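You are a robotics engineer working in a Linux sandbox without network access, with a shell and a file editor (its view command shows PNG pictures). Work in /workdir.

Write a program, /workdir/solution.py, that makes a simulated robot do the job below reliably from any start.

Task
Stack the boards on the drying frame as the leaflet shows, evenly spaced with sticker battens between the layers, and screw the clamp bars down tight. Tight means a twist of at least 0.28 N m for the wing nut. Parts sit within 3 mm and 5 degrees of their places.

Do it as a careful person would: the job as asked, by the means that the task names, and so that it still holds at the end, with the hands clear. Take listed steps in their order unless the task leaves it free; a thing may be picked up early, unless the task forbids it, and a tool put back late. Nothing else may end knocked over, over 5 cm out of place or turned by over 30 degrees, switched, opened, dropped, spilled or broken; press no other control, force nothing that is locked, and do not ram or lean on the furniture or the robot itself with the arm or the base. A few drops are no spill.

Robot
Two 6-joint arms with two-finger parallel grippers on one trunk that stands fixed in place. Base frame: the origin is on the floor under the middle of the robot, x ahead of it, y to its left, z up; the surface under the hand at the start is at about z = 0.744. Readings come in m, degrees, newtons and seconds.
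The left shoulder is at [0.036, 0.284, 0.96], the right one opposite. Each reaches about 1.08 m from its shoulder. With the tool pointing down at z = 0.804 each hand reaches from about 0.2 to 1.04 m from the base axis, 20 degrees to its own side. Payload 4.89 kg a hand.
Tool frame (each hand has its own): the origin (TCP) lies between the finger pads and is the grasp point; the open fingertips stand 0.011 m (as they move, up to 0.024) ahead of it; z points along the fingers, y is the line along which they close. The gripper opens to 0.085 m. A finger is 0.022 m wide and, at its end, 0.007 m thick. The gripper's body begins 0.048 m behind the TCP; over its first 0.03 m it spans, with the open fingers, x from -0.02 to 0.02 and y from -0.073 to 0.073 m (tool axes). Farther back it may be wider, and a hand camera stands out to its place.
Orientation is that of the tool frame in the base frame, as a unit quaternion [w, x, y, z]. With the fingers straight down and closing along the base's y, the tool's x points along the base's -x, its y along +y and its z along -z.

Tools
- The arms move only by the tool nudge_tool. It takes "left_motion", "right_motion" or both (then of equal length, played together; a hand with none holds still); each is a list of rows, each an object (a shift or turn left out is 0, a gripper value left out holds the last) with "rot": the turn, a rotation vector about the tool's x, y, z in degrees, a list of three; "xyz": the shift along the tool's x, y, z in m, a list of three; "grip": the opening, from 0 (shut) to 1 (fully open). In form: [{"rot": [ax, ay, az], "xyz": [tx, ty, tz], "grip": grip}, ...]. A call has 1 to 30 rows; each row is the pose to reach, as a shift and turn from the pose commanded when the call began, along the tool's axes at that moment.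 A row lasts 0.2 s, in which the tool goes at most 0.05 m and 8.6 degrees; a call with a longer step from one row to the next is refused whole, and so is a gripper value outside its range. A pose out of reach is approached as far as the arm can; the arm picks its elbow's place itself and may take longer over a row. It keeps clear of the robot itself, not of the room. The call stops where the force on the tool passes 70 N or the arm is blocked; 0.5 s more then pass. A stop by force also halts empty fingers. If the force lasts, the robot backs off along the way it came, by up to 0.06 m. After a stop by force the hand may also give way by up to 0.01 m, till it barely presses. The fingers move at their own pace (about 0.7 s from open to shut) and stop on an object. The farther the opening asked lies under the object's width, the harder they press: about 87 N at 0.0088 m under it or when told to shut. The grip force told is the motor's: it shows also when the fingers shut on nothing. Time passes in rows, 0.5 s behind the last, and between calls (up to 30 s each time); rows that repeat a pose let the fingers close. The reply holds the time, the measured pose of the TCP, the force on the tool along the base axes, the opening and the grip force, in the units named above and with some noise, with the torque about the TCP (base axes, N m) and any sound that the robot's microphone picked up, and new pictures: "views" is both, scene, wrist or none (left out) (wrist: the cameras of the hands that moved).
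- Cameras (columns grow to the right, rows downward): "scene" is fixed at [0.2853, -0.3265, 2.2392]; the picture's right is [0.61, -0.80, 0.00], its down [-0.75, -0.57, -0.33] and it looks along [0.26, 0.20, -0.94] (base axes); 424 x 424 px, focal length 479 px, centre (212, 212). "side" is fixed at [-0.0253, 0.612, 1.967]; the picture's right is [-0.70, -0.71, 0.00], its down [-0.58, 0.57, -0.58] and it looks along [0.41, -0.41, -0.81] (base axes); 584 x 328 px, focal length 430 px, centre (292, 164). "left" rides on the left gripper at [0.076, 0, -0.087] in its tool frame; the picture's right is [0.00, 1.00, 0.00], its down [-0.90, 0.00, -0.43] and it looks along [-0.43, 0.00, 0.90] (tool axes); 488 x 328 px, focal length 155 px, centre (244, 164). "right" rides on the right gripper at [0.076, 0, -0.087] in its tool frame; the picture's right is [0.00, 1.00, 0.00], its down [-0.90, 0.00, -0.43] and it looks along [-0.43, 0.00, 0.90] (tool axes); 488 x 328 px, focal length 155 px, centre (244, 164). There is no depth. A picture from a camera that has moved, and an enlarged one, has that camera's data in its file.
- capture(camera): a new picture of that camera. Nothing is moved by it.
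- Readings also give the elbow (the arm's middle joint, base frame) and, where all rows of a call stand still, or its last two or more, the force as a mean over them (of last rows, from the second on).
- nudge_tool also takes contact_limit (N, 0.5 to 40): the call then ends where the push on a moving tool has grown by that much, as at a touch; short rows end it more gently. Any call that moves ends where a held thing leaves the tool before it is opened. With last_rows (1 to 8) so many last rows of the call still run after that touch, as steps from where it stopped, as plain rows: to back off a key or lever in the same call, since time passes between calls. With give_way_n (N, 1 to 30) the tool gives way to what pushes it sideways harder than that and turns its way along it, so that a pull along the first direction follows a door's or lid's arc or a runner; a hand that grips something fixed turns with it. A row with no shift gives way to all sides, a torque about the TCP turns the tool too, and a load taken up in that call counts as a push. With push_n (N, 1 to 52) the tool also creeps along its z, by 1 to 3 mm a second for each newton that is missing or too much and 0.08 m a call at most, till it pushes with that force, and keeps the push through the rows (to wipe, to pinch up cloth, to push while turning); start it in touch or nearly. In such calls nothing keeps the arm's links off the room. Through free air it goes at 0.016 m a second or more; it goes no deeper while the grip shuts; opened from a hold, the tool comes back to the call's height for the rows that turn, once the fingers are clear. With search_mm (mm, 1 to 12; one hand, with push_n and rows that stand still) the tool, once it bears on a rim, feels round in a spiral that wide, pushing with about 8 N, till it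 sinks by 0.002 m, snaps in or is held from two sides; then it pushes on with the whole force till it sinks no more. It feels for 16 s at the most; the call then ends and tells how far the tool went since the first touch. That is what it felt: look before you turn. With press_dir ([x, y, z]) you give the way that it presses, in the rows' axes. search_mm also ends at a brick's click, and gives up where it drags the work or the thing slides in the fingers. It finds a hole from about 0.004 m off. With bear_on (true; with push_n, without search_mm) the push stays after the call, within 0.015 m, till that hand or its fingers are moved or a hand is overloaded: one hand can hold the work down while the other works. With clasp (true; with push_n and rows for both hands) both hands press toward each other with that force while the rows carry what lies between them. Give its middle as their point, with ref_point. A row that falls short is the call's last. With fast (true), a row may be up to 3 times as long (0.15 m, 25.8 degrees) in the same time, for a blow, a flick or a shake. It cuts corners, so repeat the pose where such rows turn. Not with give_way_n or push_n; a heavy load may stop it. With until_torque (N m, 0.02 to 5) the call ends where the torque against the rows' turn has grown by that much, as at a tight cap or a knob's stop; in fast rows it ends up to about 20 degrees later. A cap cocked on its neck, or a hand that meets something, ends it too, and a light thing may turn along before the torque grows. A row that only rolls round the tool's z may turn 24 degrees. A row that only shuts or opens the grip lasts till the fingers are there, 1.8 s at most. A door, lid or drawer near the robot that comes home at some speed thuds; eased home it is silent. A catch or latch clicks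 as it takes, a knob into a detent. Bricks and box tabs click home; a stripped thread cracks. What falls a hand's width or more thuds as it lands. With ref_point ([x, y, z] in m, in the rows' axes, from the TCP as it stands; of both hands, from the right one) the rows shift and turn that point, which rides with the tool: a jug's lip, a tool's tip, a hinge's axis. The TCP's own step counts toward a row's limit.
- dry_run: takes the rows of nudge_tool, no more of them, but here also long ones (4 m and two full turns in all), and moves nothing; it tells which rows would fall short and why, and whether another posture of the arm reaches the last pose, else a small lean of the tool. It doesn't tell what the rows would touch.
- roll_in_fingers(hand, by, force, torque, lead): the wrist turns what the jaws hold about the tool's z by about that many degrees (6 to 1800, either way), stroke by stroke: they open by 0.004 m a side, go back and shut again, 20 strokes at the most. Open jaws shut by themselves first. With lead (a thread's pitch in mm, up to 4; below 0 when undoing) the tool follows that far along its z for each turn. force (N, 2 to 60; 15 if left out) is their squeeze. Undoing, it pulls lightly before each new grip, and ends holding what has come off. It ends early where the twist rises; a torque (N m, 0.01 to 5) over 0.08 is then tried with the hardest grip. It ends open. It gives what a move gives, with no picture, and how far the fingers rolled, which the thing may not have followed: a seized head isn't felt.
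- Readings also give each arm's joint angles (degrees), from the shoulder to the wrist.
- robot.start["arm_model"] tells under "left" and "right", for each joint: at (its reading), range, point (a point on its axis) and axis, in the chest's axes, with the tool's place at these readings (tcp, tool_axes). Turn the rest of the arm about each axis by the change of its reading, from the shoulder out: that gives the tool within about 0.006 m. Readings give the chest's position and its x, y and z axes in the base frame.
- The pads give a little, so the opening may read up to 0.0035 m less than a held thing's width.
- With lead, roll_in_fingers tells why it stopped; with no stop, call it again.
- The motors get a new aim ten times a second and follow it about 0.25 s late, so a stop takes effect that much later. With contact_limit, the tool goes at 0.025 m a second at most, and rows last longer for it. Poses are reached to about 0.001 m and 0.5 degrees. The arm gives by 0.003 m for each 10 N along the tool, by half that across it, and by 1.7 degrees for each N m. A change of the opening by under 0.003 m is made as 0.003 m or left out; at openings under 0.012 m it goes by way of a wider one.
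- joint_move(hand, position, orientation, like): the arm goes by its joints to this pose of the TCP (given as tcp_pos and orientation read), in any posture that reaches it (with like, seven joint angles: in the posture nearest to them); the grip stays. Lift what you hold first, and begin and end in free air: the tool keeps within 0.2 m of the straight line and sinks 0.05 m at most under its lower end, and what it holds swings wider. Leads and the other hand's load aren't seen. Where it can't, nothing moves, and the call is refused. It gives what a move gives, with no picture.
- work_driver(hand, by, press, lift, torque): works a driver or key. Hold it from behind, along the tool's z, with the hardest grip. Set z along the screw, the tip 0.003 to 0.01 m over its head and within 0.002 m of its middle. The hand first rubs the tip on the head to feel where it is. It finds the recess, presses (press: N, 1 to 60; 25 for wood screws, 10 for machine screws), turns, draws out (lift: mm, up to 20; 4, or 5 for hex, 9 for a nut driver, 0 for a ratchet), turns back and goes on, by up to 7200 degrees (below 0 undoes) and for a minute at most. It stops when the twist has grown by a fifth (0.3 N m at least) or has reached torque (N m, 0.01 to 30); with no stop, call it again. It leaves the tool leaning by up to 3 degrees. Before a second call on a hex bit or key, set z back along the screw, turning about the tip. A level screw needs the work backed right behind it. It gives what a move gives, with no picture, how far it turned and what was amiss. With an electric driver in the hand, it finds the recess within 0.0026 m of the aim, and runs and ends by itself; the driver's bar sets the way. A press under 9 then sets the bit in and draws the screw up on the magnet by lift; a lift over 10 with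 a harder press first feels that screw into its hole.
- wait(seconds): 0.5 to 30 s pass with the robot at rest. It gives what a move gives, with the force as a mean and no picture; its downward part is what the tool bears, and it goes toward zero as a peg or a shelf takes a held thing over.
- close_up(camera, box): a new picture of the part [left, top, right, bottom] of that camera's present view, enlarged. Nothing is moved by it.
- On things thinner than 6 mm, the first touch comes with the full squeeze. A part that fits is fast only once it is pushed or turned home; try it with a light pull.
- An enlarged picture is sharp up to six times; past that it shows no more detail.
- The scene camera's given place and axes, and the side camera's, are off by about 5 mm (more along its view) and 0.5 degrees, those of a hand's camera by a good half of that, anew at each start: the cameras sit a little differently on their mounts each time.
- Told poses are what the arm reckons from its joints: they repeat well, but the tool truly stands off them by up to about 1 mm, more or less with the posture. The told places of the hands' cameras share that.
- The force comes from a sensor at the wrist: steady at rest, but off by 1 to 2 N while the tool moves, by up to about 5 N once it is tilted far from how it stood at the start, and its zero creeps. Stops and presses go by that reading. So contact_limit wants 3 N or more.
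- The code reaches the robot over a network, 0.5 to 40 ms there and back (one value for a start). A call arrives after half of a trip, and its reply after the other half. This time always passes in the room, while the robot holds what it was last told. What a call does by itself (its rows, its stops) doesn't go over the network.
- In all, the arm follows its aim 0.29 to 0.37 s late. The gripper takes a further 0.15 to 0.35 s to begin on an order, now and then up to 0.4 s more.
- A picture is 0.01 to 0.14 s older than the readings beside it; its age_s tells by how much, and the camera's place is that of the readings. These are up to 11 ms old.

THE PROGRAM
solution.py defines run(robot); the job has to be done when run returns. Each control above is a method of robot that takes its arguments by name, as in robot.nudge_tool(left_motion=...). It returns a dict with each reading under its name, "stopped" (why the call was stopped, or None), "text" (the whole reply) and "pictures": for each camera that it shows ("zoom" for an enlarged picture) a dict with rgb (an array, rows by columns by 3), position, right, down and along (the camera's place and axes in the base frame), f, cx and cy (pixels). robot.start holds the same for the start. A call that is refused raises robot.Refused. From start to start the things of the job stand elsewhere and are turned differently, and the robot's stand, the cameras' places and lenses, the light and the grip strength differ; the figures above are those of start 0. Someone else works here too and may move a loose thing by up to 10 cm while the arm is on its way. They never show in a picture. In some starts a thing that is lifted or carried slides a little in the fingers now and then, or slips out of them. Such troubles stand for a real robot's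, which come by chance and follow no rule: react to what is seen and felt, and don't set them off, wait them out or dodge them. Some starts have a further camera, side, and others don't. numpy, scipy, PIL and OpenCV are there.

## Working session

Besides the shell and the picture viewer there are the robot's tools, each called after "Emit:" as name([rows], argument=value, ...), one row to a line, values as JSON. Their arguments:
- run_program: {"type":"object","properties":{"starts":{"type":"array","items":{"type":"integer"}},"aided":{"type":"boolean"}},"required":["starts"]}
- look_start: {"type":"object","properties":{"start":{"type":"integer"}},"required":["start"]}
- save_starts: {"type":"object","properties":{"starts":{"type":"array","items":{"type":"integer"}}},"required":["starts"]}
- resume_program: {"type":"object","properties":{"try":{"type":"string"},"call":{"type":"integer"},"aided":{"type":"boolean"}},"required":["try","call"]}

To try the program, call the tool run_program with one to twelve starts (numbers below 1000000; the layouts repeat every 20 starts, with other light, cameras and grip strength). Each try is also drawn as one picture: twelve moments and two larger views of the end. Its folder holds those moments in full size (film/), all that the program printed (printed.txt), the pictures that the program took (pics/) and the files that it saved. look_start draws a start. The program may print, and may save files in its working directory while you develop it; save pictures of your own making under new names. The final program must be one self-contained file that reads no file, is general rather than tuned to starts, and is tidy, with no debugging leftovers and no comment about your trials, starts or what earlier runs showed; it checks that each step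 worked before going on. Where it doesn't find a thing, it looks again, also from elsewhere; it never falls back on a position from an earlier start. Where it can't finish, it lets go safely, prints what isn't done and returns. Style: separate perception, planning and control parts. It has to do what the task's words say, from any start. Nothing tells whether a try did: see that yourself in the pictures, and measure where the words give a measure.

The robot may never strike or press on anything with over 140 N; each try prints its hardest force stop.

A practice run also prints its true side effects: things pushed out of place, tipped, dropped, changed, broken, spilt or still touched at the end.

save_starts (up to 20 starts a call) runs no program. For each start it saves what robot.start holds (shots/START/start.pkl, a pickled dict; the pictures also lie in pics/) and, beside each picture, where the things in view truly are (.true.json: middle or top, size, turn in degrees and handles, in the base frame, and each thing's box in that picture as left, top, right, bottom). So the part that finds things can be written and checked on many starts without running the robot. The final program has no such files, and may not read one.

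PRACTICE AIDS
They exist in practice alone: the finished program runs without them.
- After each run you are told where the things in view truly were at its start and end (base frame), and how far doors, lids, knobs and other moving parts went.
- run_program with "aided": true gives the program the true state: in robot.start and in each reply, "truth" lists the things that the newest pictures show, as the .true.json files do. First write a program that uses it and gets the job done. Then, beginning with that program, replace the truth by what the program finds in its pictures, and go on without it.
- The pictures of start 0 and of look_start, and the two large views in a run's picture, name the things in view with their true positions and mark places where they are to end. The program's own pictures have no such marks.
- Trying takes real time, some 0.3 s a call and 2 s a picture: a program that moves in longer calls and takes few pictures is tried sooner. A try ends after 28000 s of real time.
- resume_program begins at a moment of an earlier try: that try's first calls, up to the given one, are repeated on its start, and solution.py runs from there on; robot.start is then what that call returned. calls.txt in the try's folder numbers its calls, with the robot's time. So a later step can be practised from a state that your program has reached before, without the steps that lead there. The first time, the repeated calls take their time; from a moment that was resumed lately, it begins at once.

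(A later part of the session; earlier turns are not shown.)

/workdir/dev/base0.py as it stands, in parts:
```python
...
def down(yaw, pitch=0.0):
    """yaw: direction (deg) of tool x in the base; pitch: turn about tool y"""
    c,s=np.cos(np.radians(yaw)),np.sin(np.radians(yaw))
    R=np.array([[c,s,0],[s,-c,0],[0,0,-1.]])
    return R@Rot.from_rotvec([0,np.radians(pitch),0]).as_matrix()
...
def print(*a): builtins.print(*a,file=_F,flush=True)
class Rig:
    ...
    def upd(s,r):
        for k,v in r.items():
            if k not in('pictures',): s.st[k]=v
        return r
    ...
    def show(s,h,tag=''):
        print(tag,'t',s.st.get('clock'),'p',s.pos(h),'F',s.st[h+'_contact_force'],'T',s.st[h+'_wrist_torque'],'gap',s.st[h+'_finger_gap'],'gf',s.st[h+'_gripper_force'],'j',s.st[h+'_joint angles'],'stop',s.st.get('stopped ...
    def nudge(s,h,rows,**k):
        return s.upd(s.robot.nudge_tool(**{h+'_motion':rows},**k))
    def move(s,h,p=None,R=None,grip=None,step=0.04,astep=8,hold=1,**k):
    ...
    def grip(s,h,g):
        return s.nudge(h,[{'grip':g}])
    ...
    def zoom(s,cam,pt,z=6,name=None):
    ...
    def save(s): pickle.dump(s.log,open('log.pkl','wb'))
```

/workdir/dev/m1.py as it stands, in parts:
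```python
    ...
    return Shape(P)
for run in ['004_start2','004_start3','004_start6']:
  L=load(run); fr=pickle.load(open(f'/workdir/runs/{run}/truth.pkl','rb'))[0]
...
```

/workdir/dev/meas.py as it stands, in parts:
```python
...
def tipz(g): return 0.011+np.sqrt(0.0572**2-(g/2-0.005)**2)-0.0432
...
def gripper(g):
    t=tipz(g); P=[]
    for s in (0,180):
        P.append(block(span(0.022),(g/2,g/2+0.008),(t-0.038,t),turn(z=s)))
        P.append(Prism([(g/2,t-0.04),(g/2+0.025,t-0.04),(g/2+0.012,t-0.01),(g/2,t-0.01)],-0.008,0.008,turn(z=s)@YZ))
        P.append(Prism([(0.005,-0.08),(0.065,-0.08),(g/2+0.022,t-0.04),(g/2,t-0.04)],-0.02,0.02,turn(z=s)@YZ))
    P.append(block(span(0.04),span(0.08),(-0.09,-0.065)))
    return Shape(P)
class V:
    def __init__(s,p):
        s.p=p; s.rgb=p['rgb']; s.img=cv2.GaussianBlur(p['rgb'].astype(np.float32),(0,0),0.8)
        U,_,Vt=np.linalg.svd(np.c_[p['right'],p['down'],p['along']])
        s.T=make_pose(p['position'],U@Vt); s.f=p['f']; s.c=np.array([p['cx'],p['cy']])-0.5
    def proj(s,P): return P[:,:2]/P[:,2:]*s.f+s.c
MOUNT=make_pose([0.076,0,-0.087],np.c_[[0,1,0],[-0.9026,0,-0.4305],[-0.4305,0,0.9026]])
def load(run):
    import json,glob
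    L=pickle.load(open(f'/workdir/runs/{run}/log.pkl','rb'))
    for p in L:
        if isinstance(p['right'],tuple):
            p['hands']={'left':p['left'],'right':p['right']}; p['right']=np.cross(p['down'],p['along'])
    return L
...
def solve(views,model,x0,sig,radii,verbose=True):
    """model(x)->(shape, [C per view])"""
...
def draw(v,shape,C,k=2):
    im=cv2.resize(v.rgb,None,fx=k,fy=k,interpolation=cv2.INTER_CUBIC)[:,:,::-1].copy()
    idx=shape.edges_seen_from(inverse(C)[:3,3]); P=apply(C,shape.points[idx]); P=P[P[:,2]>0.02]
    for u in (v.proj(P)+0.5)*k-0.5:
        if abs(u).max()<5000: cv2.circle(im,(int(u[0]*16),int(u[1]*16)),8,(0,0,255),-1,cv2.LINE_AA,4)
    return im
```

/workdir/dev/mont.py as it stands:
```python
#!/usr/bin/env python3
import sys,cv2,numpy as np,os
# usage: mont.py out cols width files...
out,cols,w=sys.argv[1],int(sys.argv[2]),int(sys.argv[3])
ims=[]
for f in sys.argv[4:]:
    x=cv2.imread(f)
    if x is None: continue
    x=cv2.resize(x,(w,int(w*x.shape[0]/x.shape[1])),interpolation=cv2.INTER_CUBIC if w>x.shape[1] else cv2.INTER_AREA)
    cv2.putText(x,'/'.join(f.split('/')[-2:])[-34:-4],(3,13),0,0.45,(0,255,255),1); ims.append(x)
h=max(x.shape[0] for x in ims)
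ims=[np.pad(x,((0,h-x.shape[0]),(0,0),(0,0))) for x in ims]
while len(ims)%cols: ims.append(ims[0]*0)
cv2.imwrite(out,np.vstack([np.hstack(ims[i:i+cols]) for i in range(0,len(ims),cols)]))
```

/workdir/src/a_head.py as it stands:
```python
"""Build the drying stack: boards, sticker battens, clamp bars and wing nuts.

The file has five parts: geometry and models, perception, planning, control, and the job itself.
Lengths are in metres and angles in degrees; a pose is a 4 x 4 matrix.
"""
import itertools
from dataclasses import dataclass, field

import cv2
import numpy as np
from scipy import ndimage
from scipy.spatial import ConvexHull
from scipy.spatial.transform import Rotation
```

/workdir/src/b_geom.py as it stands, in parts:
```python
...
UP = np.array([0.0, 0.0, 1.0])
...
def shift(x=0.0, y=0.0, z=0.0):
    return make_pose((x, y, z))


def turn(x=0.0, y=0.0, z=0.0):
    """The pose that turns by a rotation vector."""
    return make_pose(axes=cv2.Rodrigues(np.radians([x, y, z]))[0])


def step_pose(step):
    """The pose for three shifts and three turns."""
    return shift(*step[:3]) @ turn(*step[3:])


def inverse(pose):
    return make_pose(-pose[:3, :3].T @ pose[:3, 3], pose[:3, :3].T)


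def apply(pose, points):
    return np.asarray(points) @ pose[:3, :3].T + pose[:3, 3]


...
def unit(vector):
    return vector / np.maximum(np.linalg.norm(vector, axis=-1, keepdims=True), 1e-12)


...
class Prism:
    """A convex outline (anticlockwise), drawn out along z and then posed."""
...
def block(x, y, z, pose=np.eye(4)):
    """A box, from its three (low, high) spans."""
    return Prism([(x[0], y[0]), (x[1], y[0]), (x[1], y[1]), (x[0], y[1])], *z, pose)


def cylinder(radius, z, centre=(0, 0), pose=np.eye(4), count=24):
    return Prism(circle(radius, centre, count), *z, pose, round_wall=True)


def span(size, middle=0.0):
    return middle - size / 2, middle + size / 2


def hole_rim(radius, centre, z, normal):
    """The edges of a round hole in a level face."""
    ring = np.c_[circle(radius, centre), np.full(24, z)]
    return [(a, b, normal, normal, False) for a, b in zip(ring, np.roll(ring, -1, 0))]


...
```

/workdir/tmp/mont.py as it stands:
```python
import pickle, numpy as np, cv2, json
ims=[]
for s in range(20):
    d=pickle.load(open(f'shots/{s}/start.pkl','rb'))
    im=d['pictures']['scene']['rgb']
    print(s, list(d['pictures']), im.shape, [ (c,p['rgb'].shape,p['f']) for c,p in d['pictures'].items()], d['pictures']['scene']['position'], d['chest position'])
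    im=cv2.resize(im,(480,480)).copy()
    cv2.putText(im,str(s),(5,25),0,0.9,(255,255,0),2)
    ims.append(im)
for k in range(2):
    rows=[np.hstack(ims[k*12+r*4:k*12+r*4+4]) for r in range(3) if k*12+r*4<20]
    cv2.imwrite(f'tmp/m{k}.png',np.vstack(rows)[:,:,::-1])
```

View /workdir/tmp/a.png

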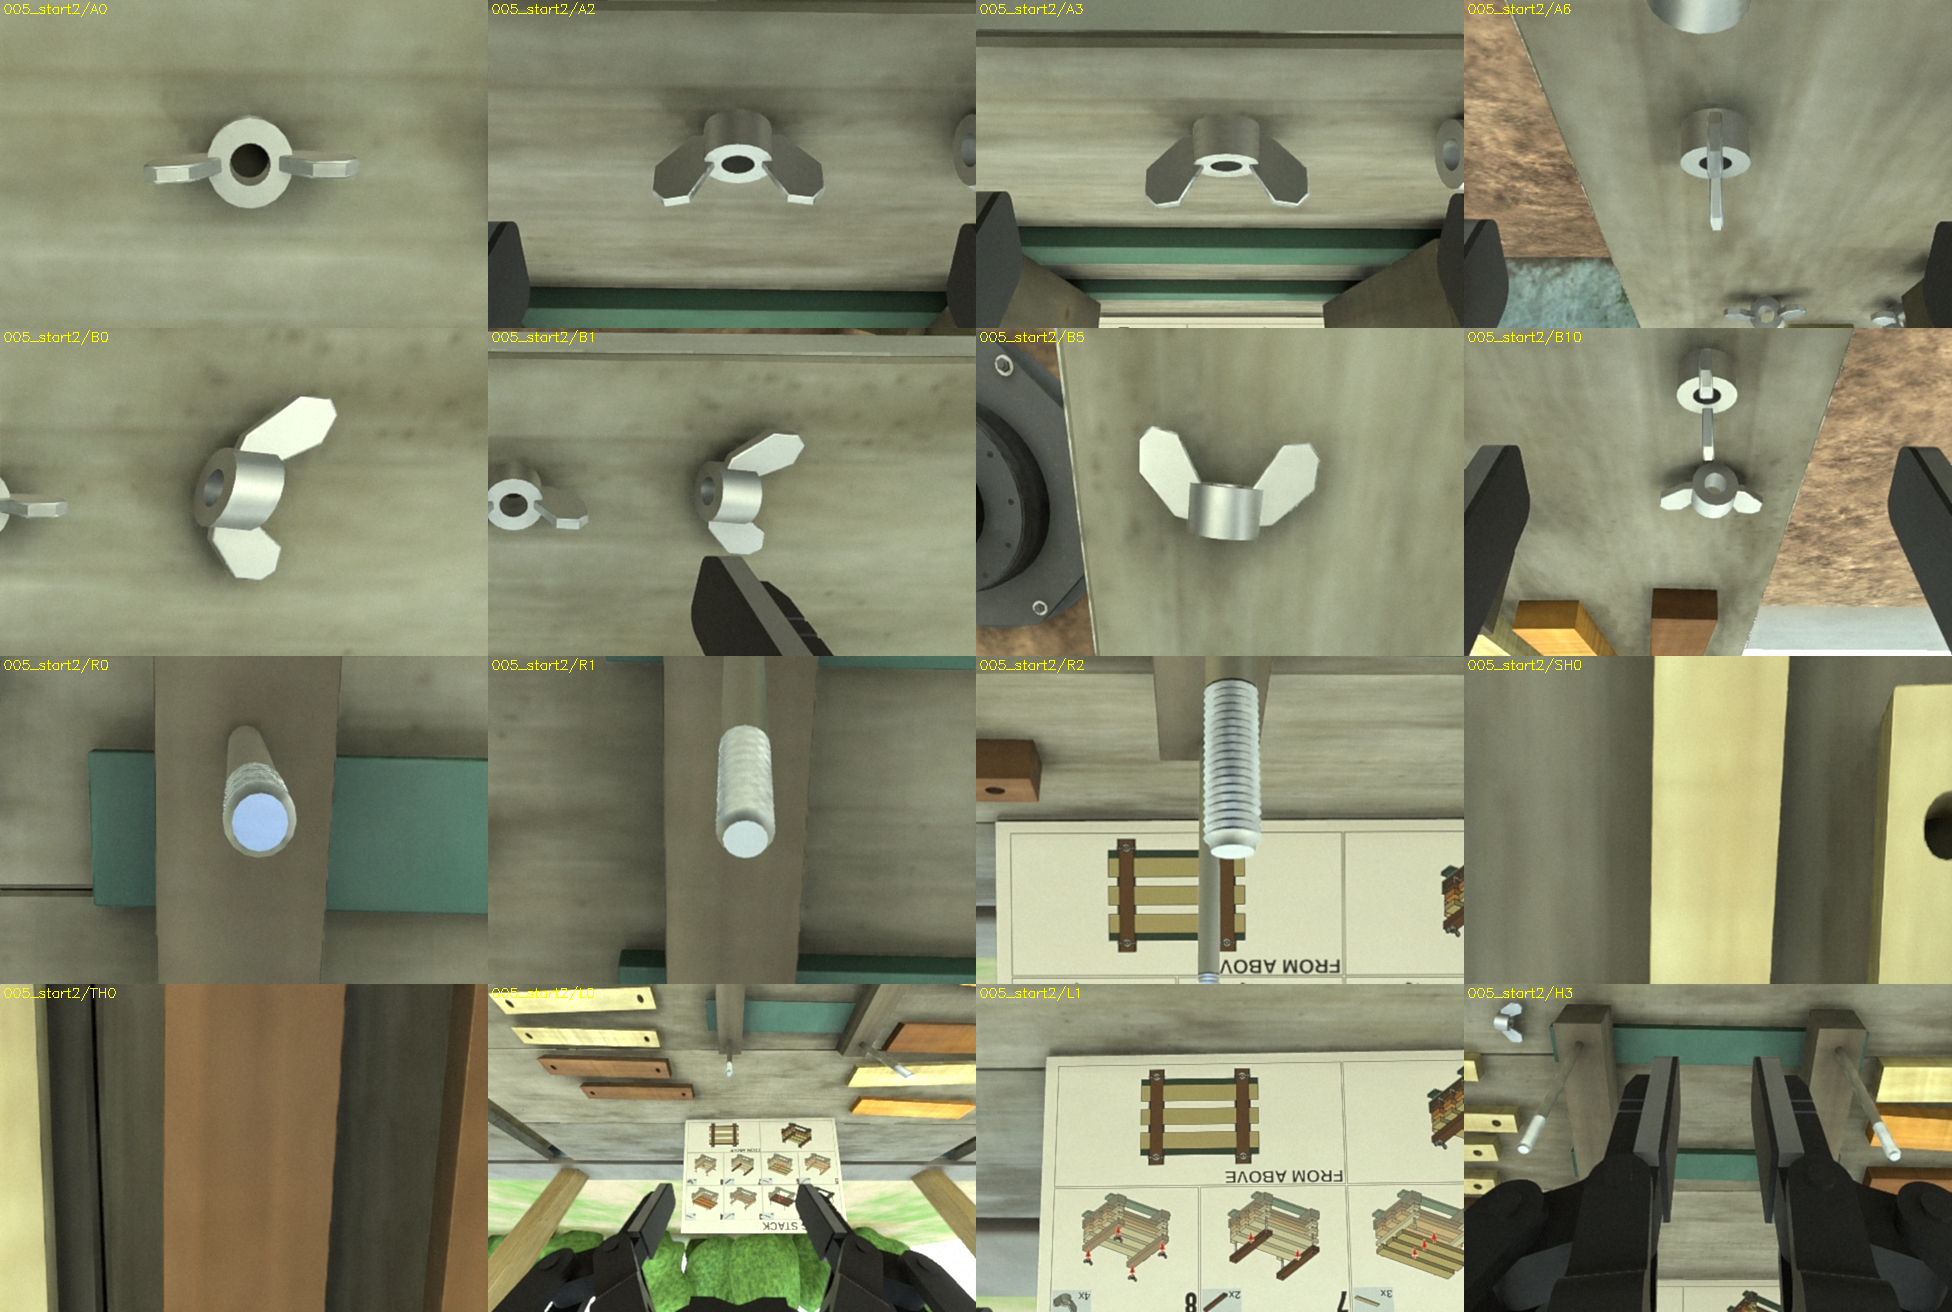

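```bash
cd /workdir/dev; cat > m3.py <<'E'
from meas import *
L={p['name']:p for p in load('005_start2')}
M0=[-0.00157,-0.00535,0.01236,-0.219,-0.284,-0.21]
class FS(Shape):
    def __init__(s,prisms,rims=(),n=3):
        s.prisms=prisms; rows=[]
        for a,b,fa,fb,o in itertools.chain(rims,*(p.edges for p in prisms)):
            k=n(a,b,o) if callable(n) else n
            for t in (np.arange(k)+.5)/k: rows.append(np.r_[a+t*(b-a),unit(b-a),fa,fb,o])
        rows=np.array(rows); s.points,s.tangents,s.face_a,s.face_b=np.split(rows[:,:12],4,axis=1); s.outline_only=rows[:,12]>0
@functools.lru_cache(64)
def nut(R,H,r,t,*w):
    w=np.array(w).reshape(-1,2)
    P=[cylinder(R,(0,H))]+[Prism(w,-t/2,t/2,turn(z=a)@turn(x=90)) for a in(0,180)]
    return FS(P,hole_rim(r,(0,0),H,UP)+hole_rim(r,(0,0),0,-UP),3)
A=[V(L[f'A{k}']) for k in range(11)]; B=[V(L[f'B{k}']) for k in range(11)]
def model(x):
    FA=shift(*x[:3])@turn(z=x[3]); FB=shift(*x[4:7])@turn(z=x[7])@turn(x=x[8])@turn(z=x[9])
    m=step_pose(x[10:16])
    return nut(*x[16:]),[inverse(v.T@m)@FA for v in A]+[inverse(v.T@m)@FB for v in B]
w=np.array([(6,1),(19.5,13.5),(19.5,19.5),(17,22.3),(12.5,21.5),(5.5,11.5)])/1000
x0=np.r_[0.4513,-0.0185,0.7395,90, 0.4485,0.043,0.7395+0.012,0,-108,0, M0, 0.0085,0.0115,0.0039,0.003,w.ravel()]
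sig=np.r_[[.003]*3,5,[.003]*3,5,5,5,[.001]*3,[.1]*3,[0.0005]*4,[0.001]*12]
s1=sig.copy(); s1[10:]=0
x=solve(A+B,model,x0,s1,[25,20,15,10])
x=solve(A+B,model,x,sig,[10,8,6,4,3])
x=solve(A+B,model,x,sig,[4,3,2,2])
print(x[:4],x[4:10],x[10:13]*1000,x[13:16],'\n',np.round(x[16:]*1000,2))
sh,Cs=model(x); vs=A+B
cv2.imwrite('/workdir/tmp/a.png',np.vstack([np.hstack([draw(vs[i],sh,Cs[i],3)[200:800,380:1080] for i in ii]) for ii in((0,3),(11,16))]))
E
time python3 m3.py; cd ..; python3 -c "
import cv2
x=cv2.imread('runs/005_start2/L1.png')[70:195,150:300]; cv2.imwrite('tmp/b.png',cv2.resize(x,None,fx=8,fy=8,interpolation=cv2.INTER_CUBIC))"
```

```text
med res [1.98 1.61 1.35 1.27 1.64 1.74 1.08 2.11 2.03 1.59 1.47 1.48 1.12 1.79 2.89 2.72 1.77 2.17 1.31 1.18 0.92 1.42]
med res [0.51 0.62 0.35 0.54 0.19 0.32 0.21 0.56 0.31 0.25 1.23 0.44 0.84 0.47 0.46 0.64 1.03 0.38 0.36 0.39 0.38 0.57]
med res [0.42 0.61 0.35 0.48 0.18 0.26 0.19 0.62 0.32 0.19 1.22 0.4  0.83 0.41 0.45 0.69 0.98 0.38 0.36 0.38 0.35 0.55]
[ 0.4515 -0.0181  0.7393 91.5479] [  0.4476   0.0405   0.7485  -5.4269 -89.6679   0.2108] [-1.7259 -5.3471 12.7816] [-0.1692 -0.2291  0.1282] 
 [ 9.06 11.01  4.26  3.17  7.3  -0.81 20.9  11.82 20.83 18.87 18.14 21.68 12.07 20.78  6.14 11.  ]
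real	0m2.102s
user	0m3.181s
sys	0m0.055s
```

View /workdir/tmp/a.png

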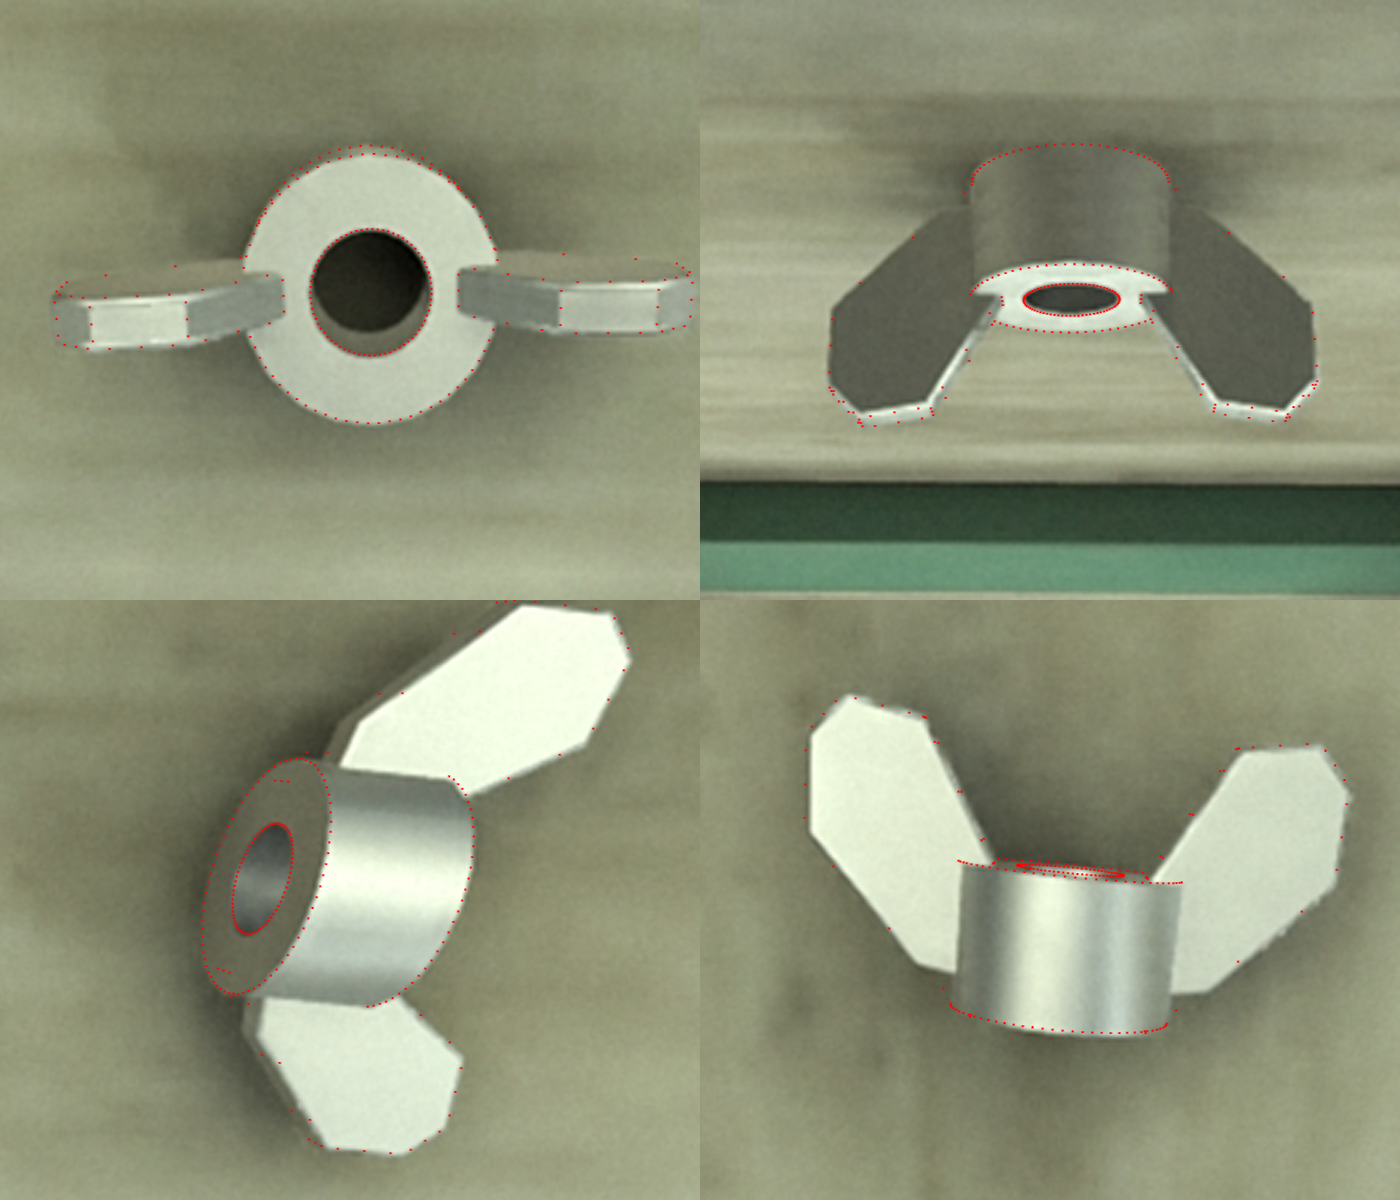

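View /workdir/tmp/b.png

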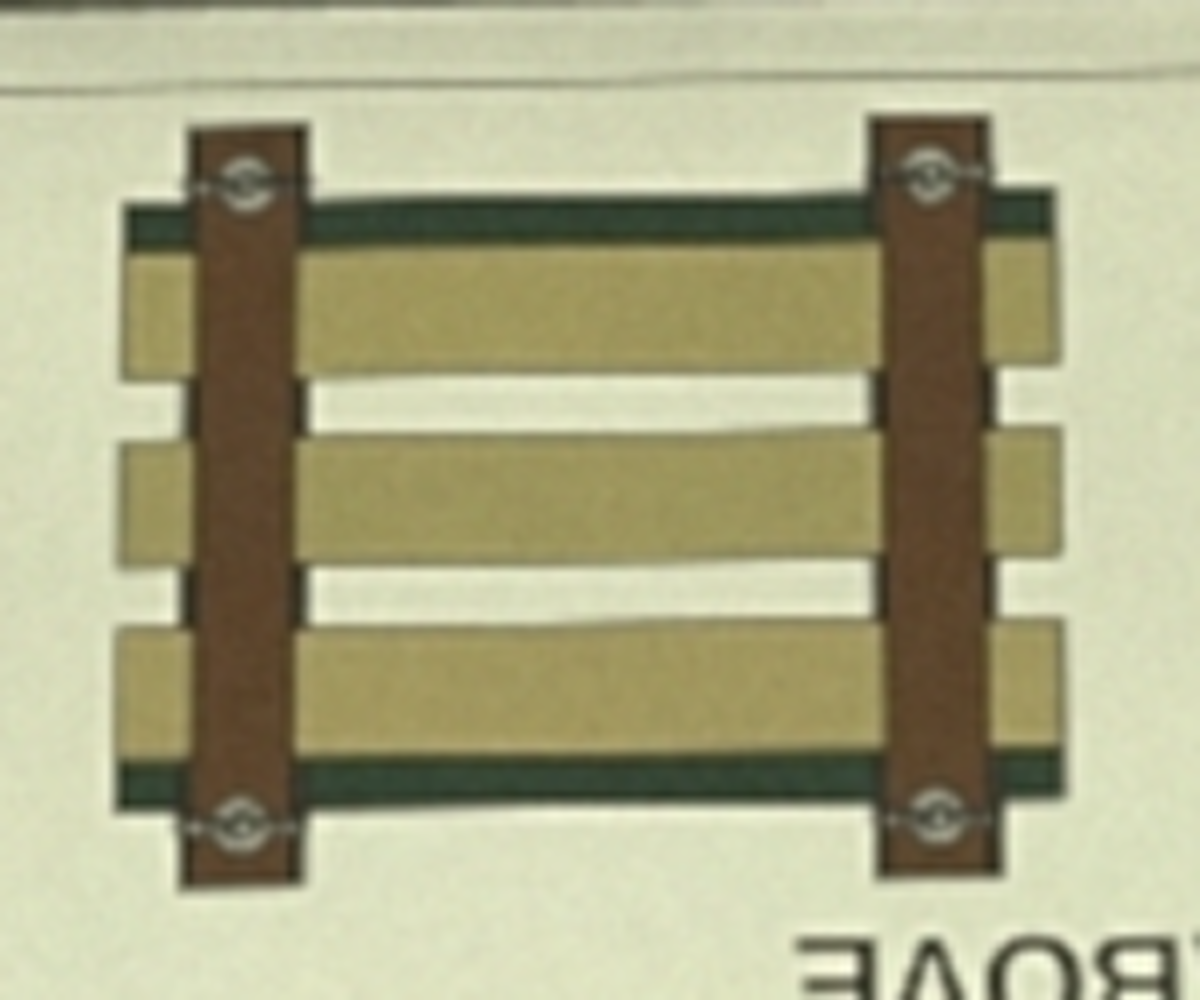

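```bash
cd /workdir/dev; cat > m4.py <<'E'
from meas import *
exec(open('m3.py').read().split('@functools')[0])
M0=[-0.00165,-0.00535,0.0126,-0.19,-0.25,-0.05]; m=step_pose(M0)
F=shift(0.667-0.00034,-0.024+0.00077,0.7393)@turn(z=-91.077)
rod=apply(F,[0.11,-0.105,0.1595]); print(rod)
vs=[V(L[f'R{k}']) for k in range(5)]
@functools.lru_cache(64)
def tip(r,R,c,l,r2): return FS([cylinder(r,(-c,0)),cylinder(R,(-l,-c)),cylinder(r2,(-0.06,-l))],(),lambda a,b,o:12 if o else 2)
def model(x): return tip(*x[3:]),[inverse(v.T@m)@shift(*x[:3]) for v in vs]
x=solve(vs,model,np.r_[rod,0.003,0.004,0.0015,0.026,0.0033],[.001]*3+[0]*5,[15,10,8])
x=solve(vs,model,x,[.001]*3+[.0003,.0003,.0005,.002,.0003],[8,6,4,3,3]); print(x[:3],x[3:]*1000)
sh,Cs=model(x); out=[draw(vs[i],sh,Cs[i],1.5) for i in(1,2)]
for nm,c,w,hh in(('S',[0.675,-0.35],0.024,0.014),('T',[0.824,-0.39],0.032,0.022)):
    vs=[V(L[f'{nm}{k}']) for k in range(3)]+[V(L[f'{nm}H{k}']) for k in range(3)]
    @functools.lru_cache(64)
    def bat(r,d,l,w,hh): return FS([block(span(l),span(w),(0,hh))],hole_rim(r,(d,0),hh,UP)+hole_rim(r,(-d,0),hh,UP),lambda a,b,o:1 if np.linalg.norm(a-b)<0.005 else 30)
    def model(x): return bat(*x[4:]),[inverse(v.T@m)@shift(*x[:3])@turn(z=x[3]) for v in vs]
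    x=solve(vs,model,np.r_[c,0.7393,-92,0.005,0.105,0.25,w,hh],[.001]*3+[1]+[0]*5,[10,8])
    x=solve(vs,model,x,[.001]*3+[1]+[0.0005]*5,[6,4,3,2]); print(x[:4],x[4:]*1000)
    sh,Cs=model(x); out.append(draw(vs[5],sh,Cs[5],1.5))
# pads
vs=[V(L[f'H{k}']) for k in range(6)]; gaps=[v.p['hands']['right'][2] for v in vs]
for v in vs: v.p['cam']='x'
for v,g in zip(vs,gaps):
    @functools.lru_cache(64)
    def pad(g,t,th,l): return FS([block(span(0.022),(g/2,g/2+th),(t-l,t),turn(z=s)) for s in (0,180)],(),15)
    def model(x): return pad(*x[1:]),[inverse(MOUNT@m)@shift(0,x[0],0)]
    x=solve([v],model,[0,g+1e-4,tipz(g),0.003,0.0375],[0.001]*5,[6,4,3,2],False); print(g,round(tipz(g),4),x*1000)
for k in(0,3):
    v=V(L[f'G{k}']); out.append(draw(v,gripper(gaps[k]),inverse(MOUNT@m),1.5))
cv2.imwrite('/workdir/tmp/a.png',np.vstack([np.hstack(out[i:i+2]) for i in (0,2,4)]))
for n in ['A0','A5','A10','R0','S0','T0','T2','L0']:
    p=L[n]; t,R,g=p['hands']['right']; print(n,R.T@(p['position']-t)*1000,R.T@p['along'],R.T@p['right'])
for n,p in [(p['name'],p) for p in load('004_start3') if '_z' in p['name']][::2]:
    t,R,g=p['hands'][p['cam']]; print(n,R.T@(p['position']-t)*1000,R.T@p['along'],R.T@p['right'])
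E
time python3 m4.py
```

```text
[ 0.5596 -0.1312  0.8988]
med res [0.42 1.4  1.96 1.24 1.51]
med res [0.38 1.27 0.7  0.54 0.47]
[ 0.5598 -0.1312  0.8993] [ 3.0134  4.0411  1.8942 24.5491  3.9624]
med res [0.39 0.23 0.3  2.42 0.75 1.01]
med res [0.42 0.26 0.31 1.92 0.49 0.95]
[  0.6747  -0.3486   0.7404 -92.3186] [  4.9681 104.8481 249.2054  24.0841  14.0334]
med res [0.34 0.26 0.47 2.68 0.39 0.59]
med res [0.38 0.23 0.42 2.12 0.26 0.19]
[  0.8238  -0.3886   0.7395 -91.8108] [  4.997  105.0434 249.8593  32.1216  22.011 ]
0.0852 0.0109 [ 0.1615 85.8478 10.6729  1.5314 37.3647]
0.0645 0.0181 [ 0.1968 64.7225 17.8451  1.5149 37.5499]
0.0423 0.0227 [ 0.2054 42.6284 22.1763  1.5185 37.5561]
0.0213 0.0247 [ 0.2093 21.5978 24.012   1.5061 37.4564]
0.0087 0.025 [ 0.1809  8.9084 24.2908  2.9903 37.5692]
0.0 0.0248 [-0.3132  0.0039 24.3231  2.8808 37.9755]
A0 [ 75.8  -0.3 -87. ] [-0.4292  0.0015  0.9032] [ 0.0012  1.     -0.0011]
A5 [ 75.7449  -0.3139 -86.6861] [-0.4282 -0.0011  0.9037] [0.0011 1.     0.0018]
A10 [ 75.49    -0.2711 -86.8712] [-0.431   0.0012  0.9024] [-0.0005  1.     -0.0016]
R0 [ 75.4746  -0.1015 -86.8506] [-0.429   0.0004  0.9033] [-0.0002  1.     -0.0006]
S0 [ 76.0327   0.0365 -86.8231] [-0.4286 -0.0017  0.9035] [0.0015 1.     0.0025]
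T0 [ 75.955   -0.41   -86.7189] [-0.4294 -0.0004  0.9031] [0.0015 1.     0.0013]
T2 [ 75.7002  -0.1218 -86.5998] [-0.4289  0.002   0.9033] [ 0.0001  1.     -0.0022]
L0 [ 75.8644  -0.2361 -86.6182] [-0.4294  0.0013  0.9031] [-0.0005  1.     -0.0016]
left_z0 [ 76.9281  -0.3881 -86.054 ] [-0.4321  0.0003  0.9019] [0.002  1.     0.0006]
left_z2 [ 76.9528  -0.6837 -86.2546] [-0.4321  0.0008  0.9018] [ 0.0005  1.     -0.0006]
left_z4 [ 76.4208  -0.5379 -86.0915] [-0.4304 -0.0026  0.9027] [-0.0005  1.0001  0.0026]
left_z6 [ 76.4187  -0.4371 -86.2277] [-0.4296 -0.0017  0.903 ] [0.0011 0.9999 0.0024]
left_z8 [ 76.299   -0.4806 -86.001 ] [-0.4316  0.0004  0.9021] [0.0016 1.0001 0.0004]
left_z10 [ 76.5889  -0.3606 -86.2677] [-0.4315  0.0014  0.9021] [ 0.0013  0.9999 -0.0009]
right_z1 [ 76.2  -0.4 -87. ] [-0.4325  0.0009  0.9017] [ 0.001   1.0001 -0.0005]
right_z3 [ 75.7438  -0.5793 -87.1247] [-0.4309  0.0008  0.9024] [ 0.0013  1.     -0.0002]
right_z5 [ 75.8774  -0.2677 -86.7071] [-0.4299  0.0028  0.9029] [ 0.001   1.0001 -0.0027]
right_z7 [ 76.1341  -0.2355 -87.0173] [-0.4313  0.0017  0.9022] [-0.001   1.     -0.0023]
right_z9 [ 75.9777  -0.26   -86.7069] [-0.4303 -0.0004  0.9027] [0.0009 1.0001 0.0009]
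real	0m1.888s
user	0m2.004s
sys	0m0.080s
```

View /workdir/tmp/a.png

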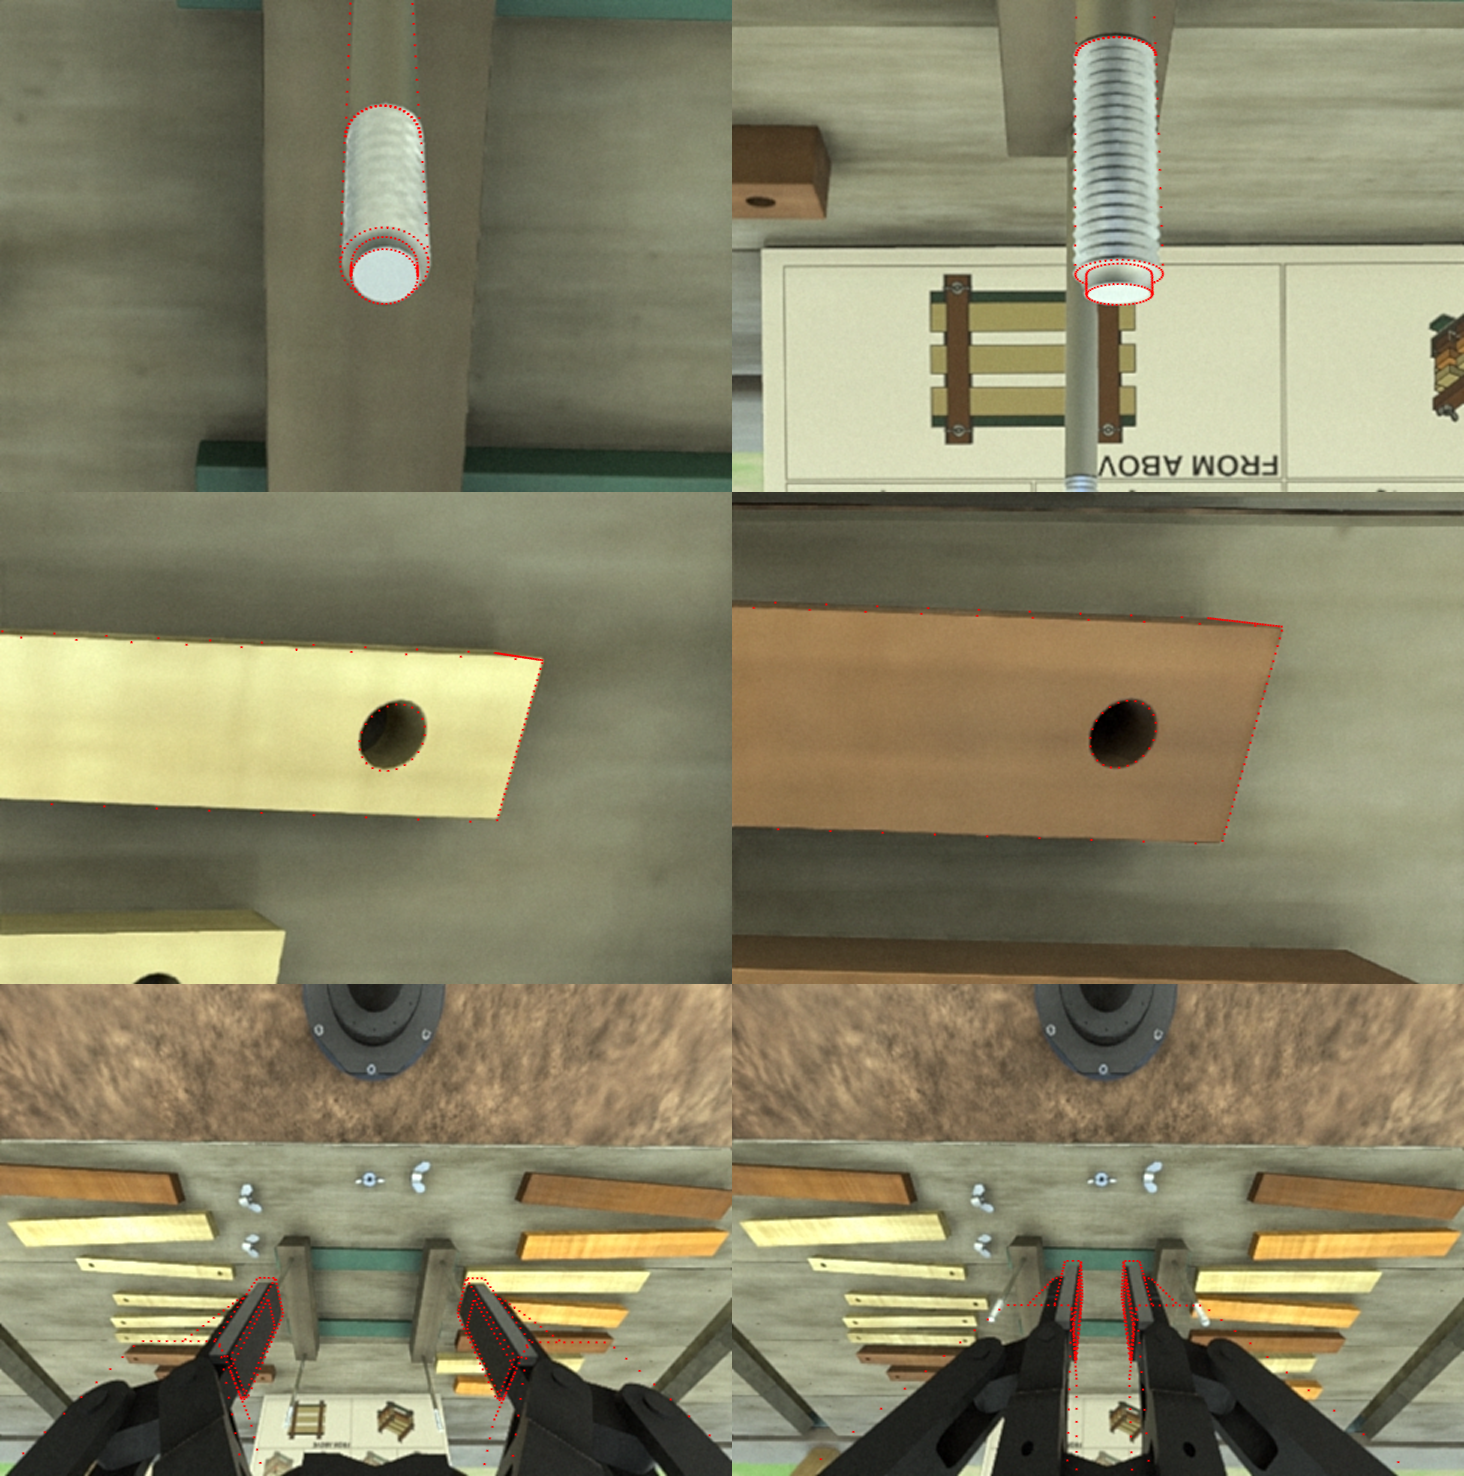

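```bash
cd /workdir/dev; cat > e4.py <<'E'
def extra(r):
    return [l for l in r['text'].split('\n') if not l.startswith(('left_','right_','chest','clock'))]
def run(robot):
    g=Rig(robot); h='right'; zt=0.7393
    g.cam[h]=np.array([0.076,0,-0.087])+np.c_[[0,1,0],[-0.9026,0,-0.4305],[-0.4305,0,0.9026]]@[-0.00157,-0.00535,0.01236]
    def sh(r,tag): g.show(h,tag); print('    ',extra(r))
    rod=np.array([0.5598,-0.1312,0.8993])
    g.move('left',[0.50,0.25,1.0],down(180))
    A=np.array([0.4515,-0.0181,zt]); R=down(181.5)
    g.move(h,A+[0,0,0.2],R,grip=0.62); g.move(h,A+[0,0,0.06],R,hold=2); sh(g.move(h,A+[0,0,0.0302],R,step=0.01,hold=2),'at nut')
    sh(g.grip(h,0.036/0.085),'grip'); g.zoom(h,A+[0,0,0.01],4,'n0')
    g.move(h,A+[0,0,0.22],R)
    R=down(270+45); g.move(h,A+[0,0,0.22],down(250))
    sh(g.move(h,rod+[0,0,0.05],R,hold=2),'over')
    Rl=down(270,-40); g.move('left',rod+[0,0.16,0.02],down(250)); g.move('left',rod+[0,0.16,0.0],Rl); g.show('left')
    sh(g.move(h,rod+[0,0,0.0352],R,hold=2),'over'); g.zoom(h,rod,4,'n1'); g.zoom('left',rod,6,'l1')
    sh(g.move(h,rod+[0,0,0.022],R,step=0.001,contact_limit=4),'touch'); g.zoom('left',rod,6,'l2')
    sh(g.nudge(h,[{'xyz':[0,0,0]}]*5,push_n=6),'push')
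    sh(g.nudge(h,[{'rot':[0,0,15*i]} for i in range(1,7)],push_n=6,until_torque=0.2),'turn90'); g.zoom('left',rod,6,'l3')
    sh(g.nudge(h,[{'rot':[0,0,15*i]} for i in range(1,13)],push_n=6,until_torque=0.2),'turn180'); g.zoom('left',rod,6,'l4')
    sh(g.grip(h,0.62),'open'); g.zoom(h,rod,4,'n2'); g.zoom('left',rod,6,'l5')
    sh(g.nudge(h,[{'rot':[0,0,-22.5*i]} for i in range(1,9)]),'back')
    sh(g.grip(h,0.036/0.085),'grip')
    sh(g.nudge(h,[{'xyz':[0,0,-0.0005*i]} for i in range(1,7)],contact_limit=4),'pull'); g.zoom('left',rod,6,'l6')
    sh(g.grip(h,0.62),'open')
    t=time.time()
    sh(g.upd(robot.roll_in_fingers(hand=h,by=720,lead=1.25,force=30)),'roll'); print(time.time()-t); g.zoom(h,rod,4,'n3'); g.zoom('left',rod,6,'l7')
    sh(g.upd(robot.roll_in_fingers(hand=h,by=1800,lead=1.25,force=30,torque=0.35)),'roll'); print(time.time()-t); g.zoom(h,rod,4,'n4'); g.zoom('left',rod,6,'l8')
    g.save()
E
cat base0.py e4.py > ../solution.py
```

```text
(no output)
```

Emit:
run_program(starts=[2])

```text
start 2: the program ran to its end; ended at 100 s after 35 calls; force stops 0; side effects: none; picture: runs/006_start2/film.png
truly, at the start (base frame, m): drying frame middle [0.667, -0.024, 0.819], turned -91.0 degrees; dark board middle [0.476, 0.349, 0.749], turned -95.0 degrees; dark board middle [0.779, 0.31, 0.749], turned -91.0 degrees; dark board middle [0.458, -0.443, 0.749], turned -93.0 degrees; sticker batten middle [0.603, -0.374, 0.747], turned 86.0 degrees; sticker batten middle [0.675, -0.35, 0.747], turned -92.0 degrees; orange board middle [0.554, 0.375, 0.749], turned 92.0 degrees; orange board middle [0.696, 0.301, 0.749], turned -95.0 degrees; orange board middle [0.931, 0.332, 0.749], turned -93.0 degrees; sticker batten middle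 [0.724, -0.38, 0.747], turned -89.0 degrees; sticker batten middle [0.772, -0.393, 0.747], turned -92.0 degrees; pale board middle [0.624, 0.295, 0.749], turned -90.0 degrees; pale board middle [0.843, 0.277, 0.749], turned -89.0 degrees; pale board middle [0.53, -0.409, 0.749], turned -87.0 degrees; clamp bar middle [0.824, -0.39, 0.751], turned -92.0 degrees; clamp bar middle [0.881, -0.351, 0.751], turned -91.0 degrees
truly, at the end (base frame, m): drying frame middle [0.664, -0.023, 0.819], turned -92.0 degrees; dark board middle [0.476, 0.349, 0.749], turned -95.0 degrees; dark board middle [0.779, 0.31, 0.749], turned -91.0 degrees; dark board middle [0.458, -0.443, 0.749], turned -93.0 degrees; sticker batten middle [0.603, -0.374, 0.747], turned 86.0 degrees; sticker batten middle [0.675, -0.35, 0.747], turned -92.0 degrees; orange board middle [0.554, 0.375, 0.749], turned 92.0 degrees; orange board middle [0.696, 0.301, 0.749], turned -95.0 degrees; orange board middle [0.931, 0.332, 0.749], turned -93.0 degrees; sticker batten middle [0.724, -0.38, 0.747], turned -89.0 degrees; sticker batten middle [0.772, -0.393, 0.747], turned -92.0 degrees; pale board middle [0.624, 0.295, 0.749], turned -90.0 degrees; pale board middle [0.843, 0.277, 0.749], turned -89.0 degrees; pale board middle [0.53, -0.409, 0.749], turned -87.0 degrees; clamp bar middle [0.824, -0.39, 0.751], turned -92.0 degrees; clamp bar middle [0.881, -0.351, 0.751], turned -91.0 degrees
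```

```bash
cd /workdir; sed -e "s/'right joints allow[^']*'//; s/\"right joints allow[^\"]*\"//" runs/006_start2/out.txt; dev/mont.py tmp/a.png 4 400 runs/006_start2/{n0,n1,n2,n4,l1,l2,l3,l4,l5,l6,l7,l8}.png
```

```text
at nut t 7.5 p [ 0.4508 -0.0187  0.7699] F [-0.3, 0.0, 0.9] T [0.01, -0.03, 0.02] gap 0.0531 gf 0.1 j [31.9, 29.9, 0.0, 114.0, 144.2, 89.9, 30.4] stop None
     []
grip t 8.9 p [ 0.451  -0.0187  0.7702] F [-0.3, -0.1, 0.9] T [0.01, -0.04, 0.01] gap 0.042 gf 44.9 j [31.7, 29.9, 0.0, 113.7, 143.5, 89.7, 30.3] stop None
     []
over t 16.1 p [ 0.5602 -0.1312  0.9489] F [-0.6, 0.2, 0.0] T [-0.03, -0.07, 0.0] gap 0.042 gf 44.2 j [16.7, 15.4, 0.0, 101.8, 117.3, 90.3, -118.1] stop None
     []
 t 19.9 p [0.5604 0.0292 0.9109] F [2.0, -0.9, 0.3] T [0.12, 0.27, 0.13] gap 0.0852 gf 0.1 j [31.6, 29.8, 0.0, 86.5, 108.6, 105.1, 110.9] stop None
over t 21.1 p [ 0.5596 -0.1305  0.935 ] F [0.2, -0.3, 0.3] T [0.04, 0.02, 0.01] gap 0.042 gf 44.1 j [16.5, 16.3, 0.0, 102.7, 118.9, 89.7, -118.8] stop None
     []
touch t 23.5 p [ 0.5597 -0.1317  0.9269] F [-1.3, -0.6, 0.2] T [-0.02, 0.01, 0.01] gap 0.042 gf 44.4 j [16.4, 16.9, 0.0, 103.4, 119.9, 89.7, -118.4] stop stopped in row 9 (right hand): the force on the tool changed by as much as was asked; the commanded pose now lies on the row's line, as far along as the tool got
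     [, "stopped in row 9 (right hand): the force on the tool changed by as much as was asked; the commanded pose now lies on the row's line, as far along as the tool got"]
push t 25.2 p [ 0.5596 -0.1317  0.9269] F [-1.5, -0.5, 4.9] T [-0.05, 0.02, 0.02] gap 0.042 gf 44.5 j [16.4, 16.8, 0.0, 103.4, 120.0, 89.7, -118.4] stop None
     []
turn90 t 27.2 p [ 0.5588 -0.1319  0.9264] F [-0.5, -0.6, 1.1] T [0.04, -0.07, 0.05] gap 0.042 gf 44.5 j [16.4, 16.5, 0.0, 104.1, 121.1, 89.6, -31.0] stop stopped in row 6 (right hand): the torque grew by the amount asked; the commanded pose is now the measured one
     [, 'stopped in row 6 (right hand): the torque grew by the amount asked; the commanded pose is now the measured one']
turn180 t 28.1 p [ 0.5576 -0.1325  0.9266] F [-3.0, -1.3, 1.7] T [0.01, 0.03, -0.03] gap 0.042 gf 43.8 j [16.4, 16.4, 0.0, 104.3, 121.1, 89.7, -27.8] stop stopped in row 2 (right hand): the torque grew by the amount asked; the commanded pose is now the measured one
     [, 'stopped in row 2 (right hand): the torque grew by the amount asked; the commanded pose is now the measured one']
open t 29.3 p [ 0.5586 -0.1324  0.9263] F [-1.0, -0.1, -0.2] T [-0.02, -0.11, 0.02] gap 0.0525 gf 0.0 j [16.4, 16.4, 0.0, 104.2, 121.1, 89.6, -28.1] stop None
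     []
back t 31.4 p [ 0.5628 -0.131   0.9269] F [20.2, 3.7, -2.4] T [-0.31, 1.18, -1.33] gap 0.0525 gf 0.2 j [16.3, 17.6, 0.0, 102.1, 118.5, 89.6, -173.5] stop None
     ['right hand out of reach, approached as far as the arm can: row 7 (row 7: joint 6 at its end (1 is at the shoulder); short by 0.001 m and 10.0 degrees)', ]
grip t 32.6 p [ 0.563  -0.1305  0.9285] F [19.0, 3.4, 1.3] T [-0.12, 1.24, -1.18] gap 0.0363 gf 0.5 j [16.4, 17.5, 0.0, 102.0, 118.4, 89.5, -173.7] stop None
     []
pull t 34.4 p [ 0.5626 -0.1308  0.9303] F [19.5, 3.8, -0.7] T [-0.3, 1.22, -1.2] gap 0.0363 gf 0.1 j [16.5, 17.4, 0.0, 101.8, 118.0, 89.8, -173.5] stop None
     []
open t 35.6 p [ 0.5628 -0.1319  0.9291] F [19.5, 0.7, -3.5] T [-0.29, 1.2, -1.22] gap 0.0525 gf 0.1 j [16.3, 17.4, 0.0, 101.9, 118.1, 89.7, -173.8] stop None
     []
roll t 97.7 p [ 0.5136 -0.1252  0.9315] F [-0.6, 0.0, 0.3] T [0.02, -0.08, -0.01] gap 0.0 gf 72.3 j [20.0, 10.3, 0.0, 113.2, 129.5, 92.9, 31.3] stop the grip shut on nothing
     ['fingers rolled: 168.0', 'strokes: 5', 'stopped: the grip shut on nothing']
34.96650171279907
roll t 99.9 p [ 0.5136 -0.1252  0.9315] F [-0.7, -0.3, 0.2] T [0.05, -0.11, -0.01] gap 0.0 gf 72.1 j [20.0, 10.3, 0.0, 113.2, 129.5, 92.9, 31.3] stop the jaws are shut, and hold nothing
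     ['fingers rolled: 0.0', 'strokes: 0', 'stopped: the jaws are shut, and hold nothing']
36.52810597419739
```

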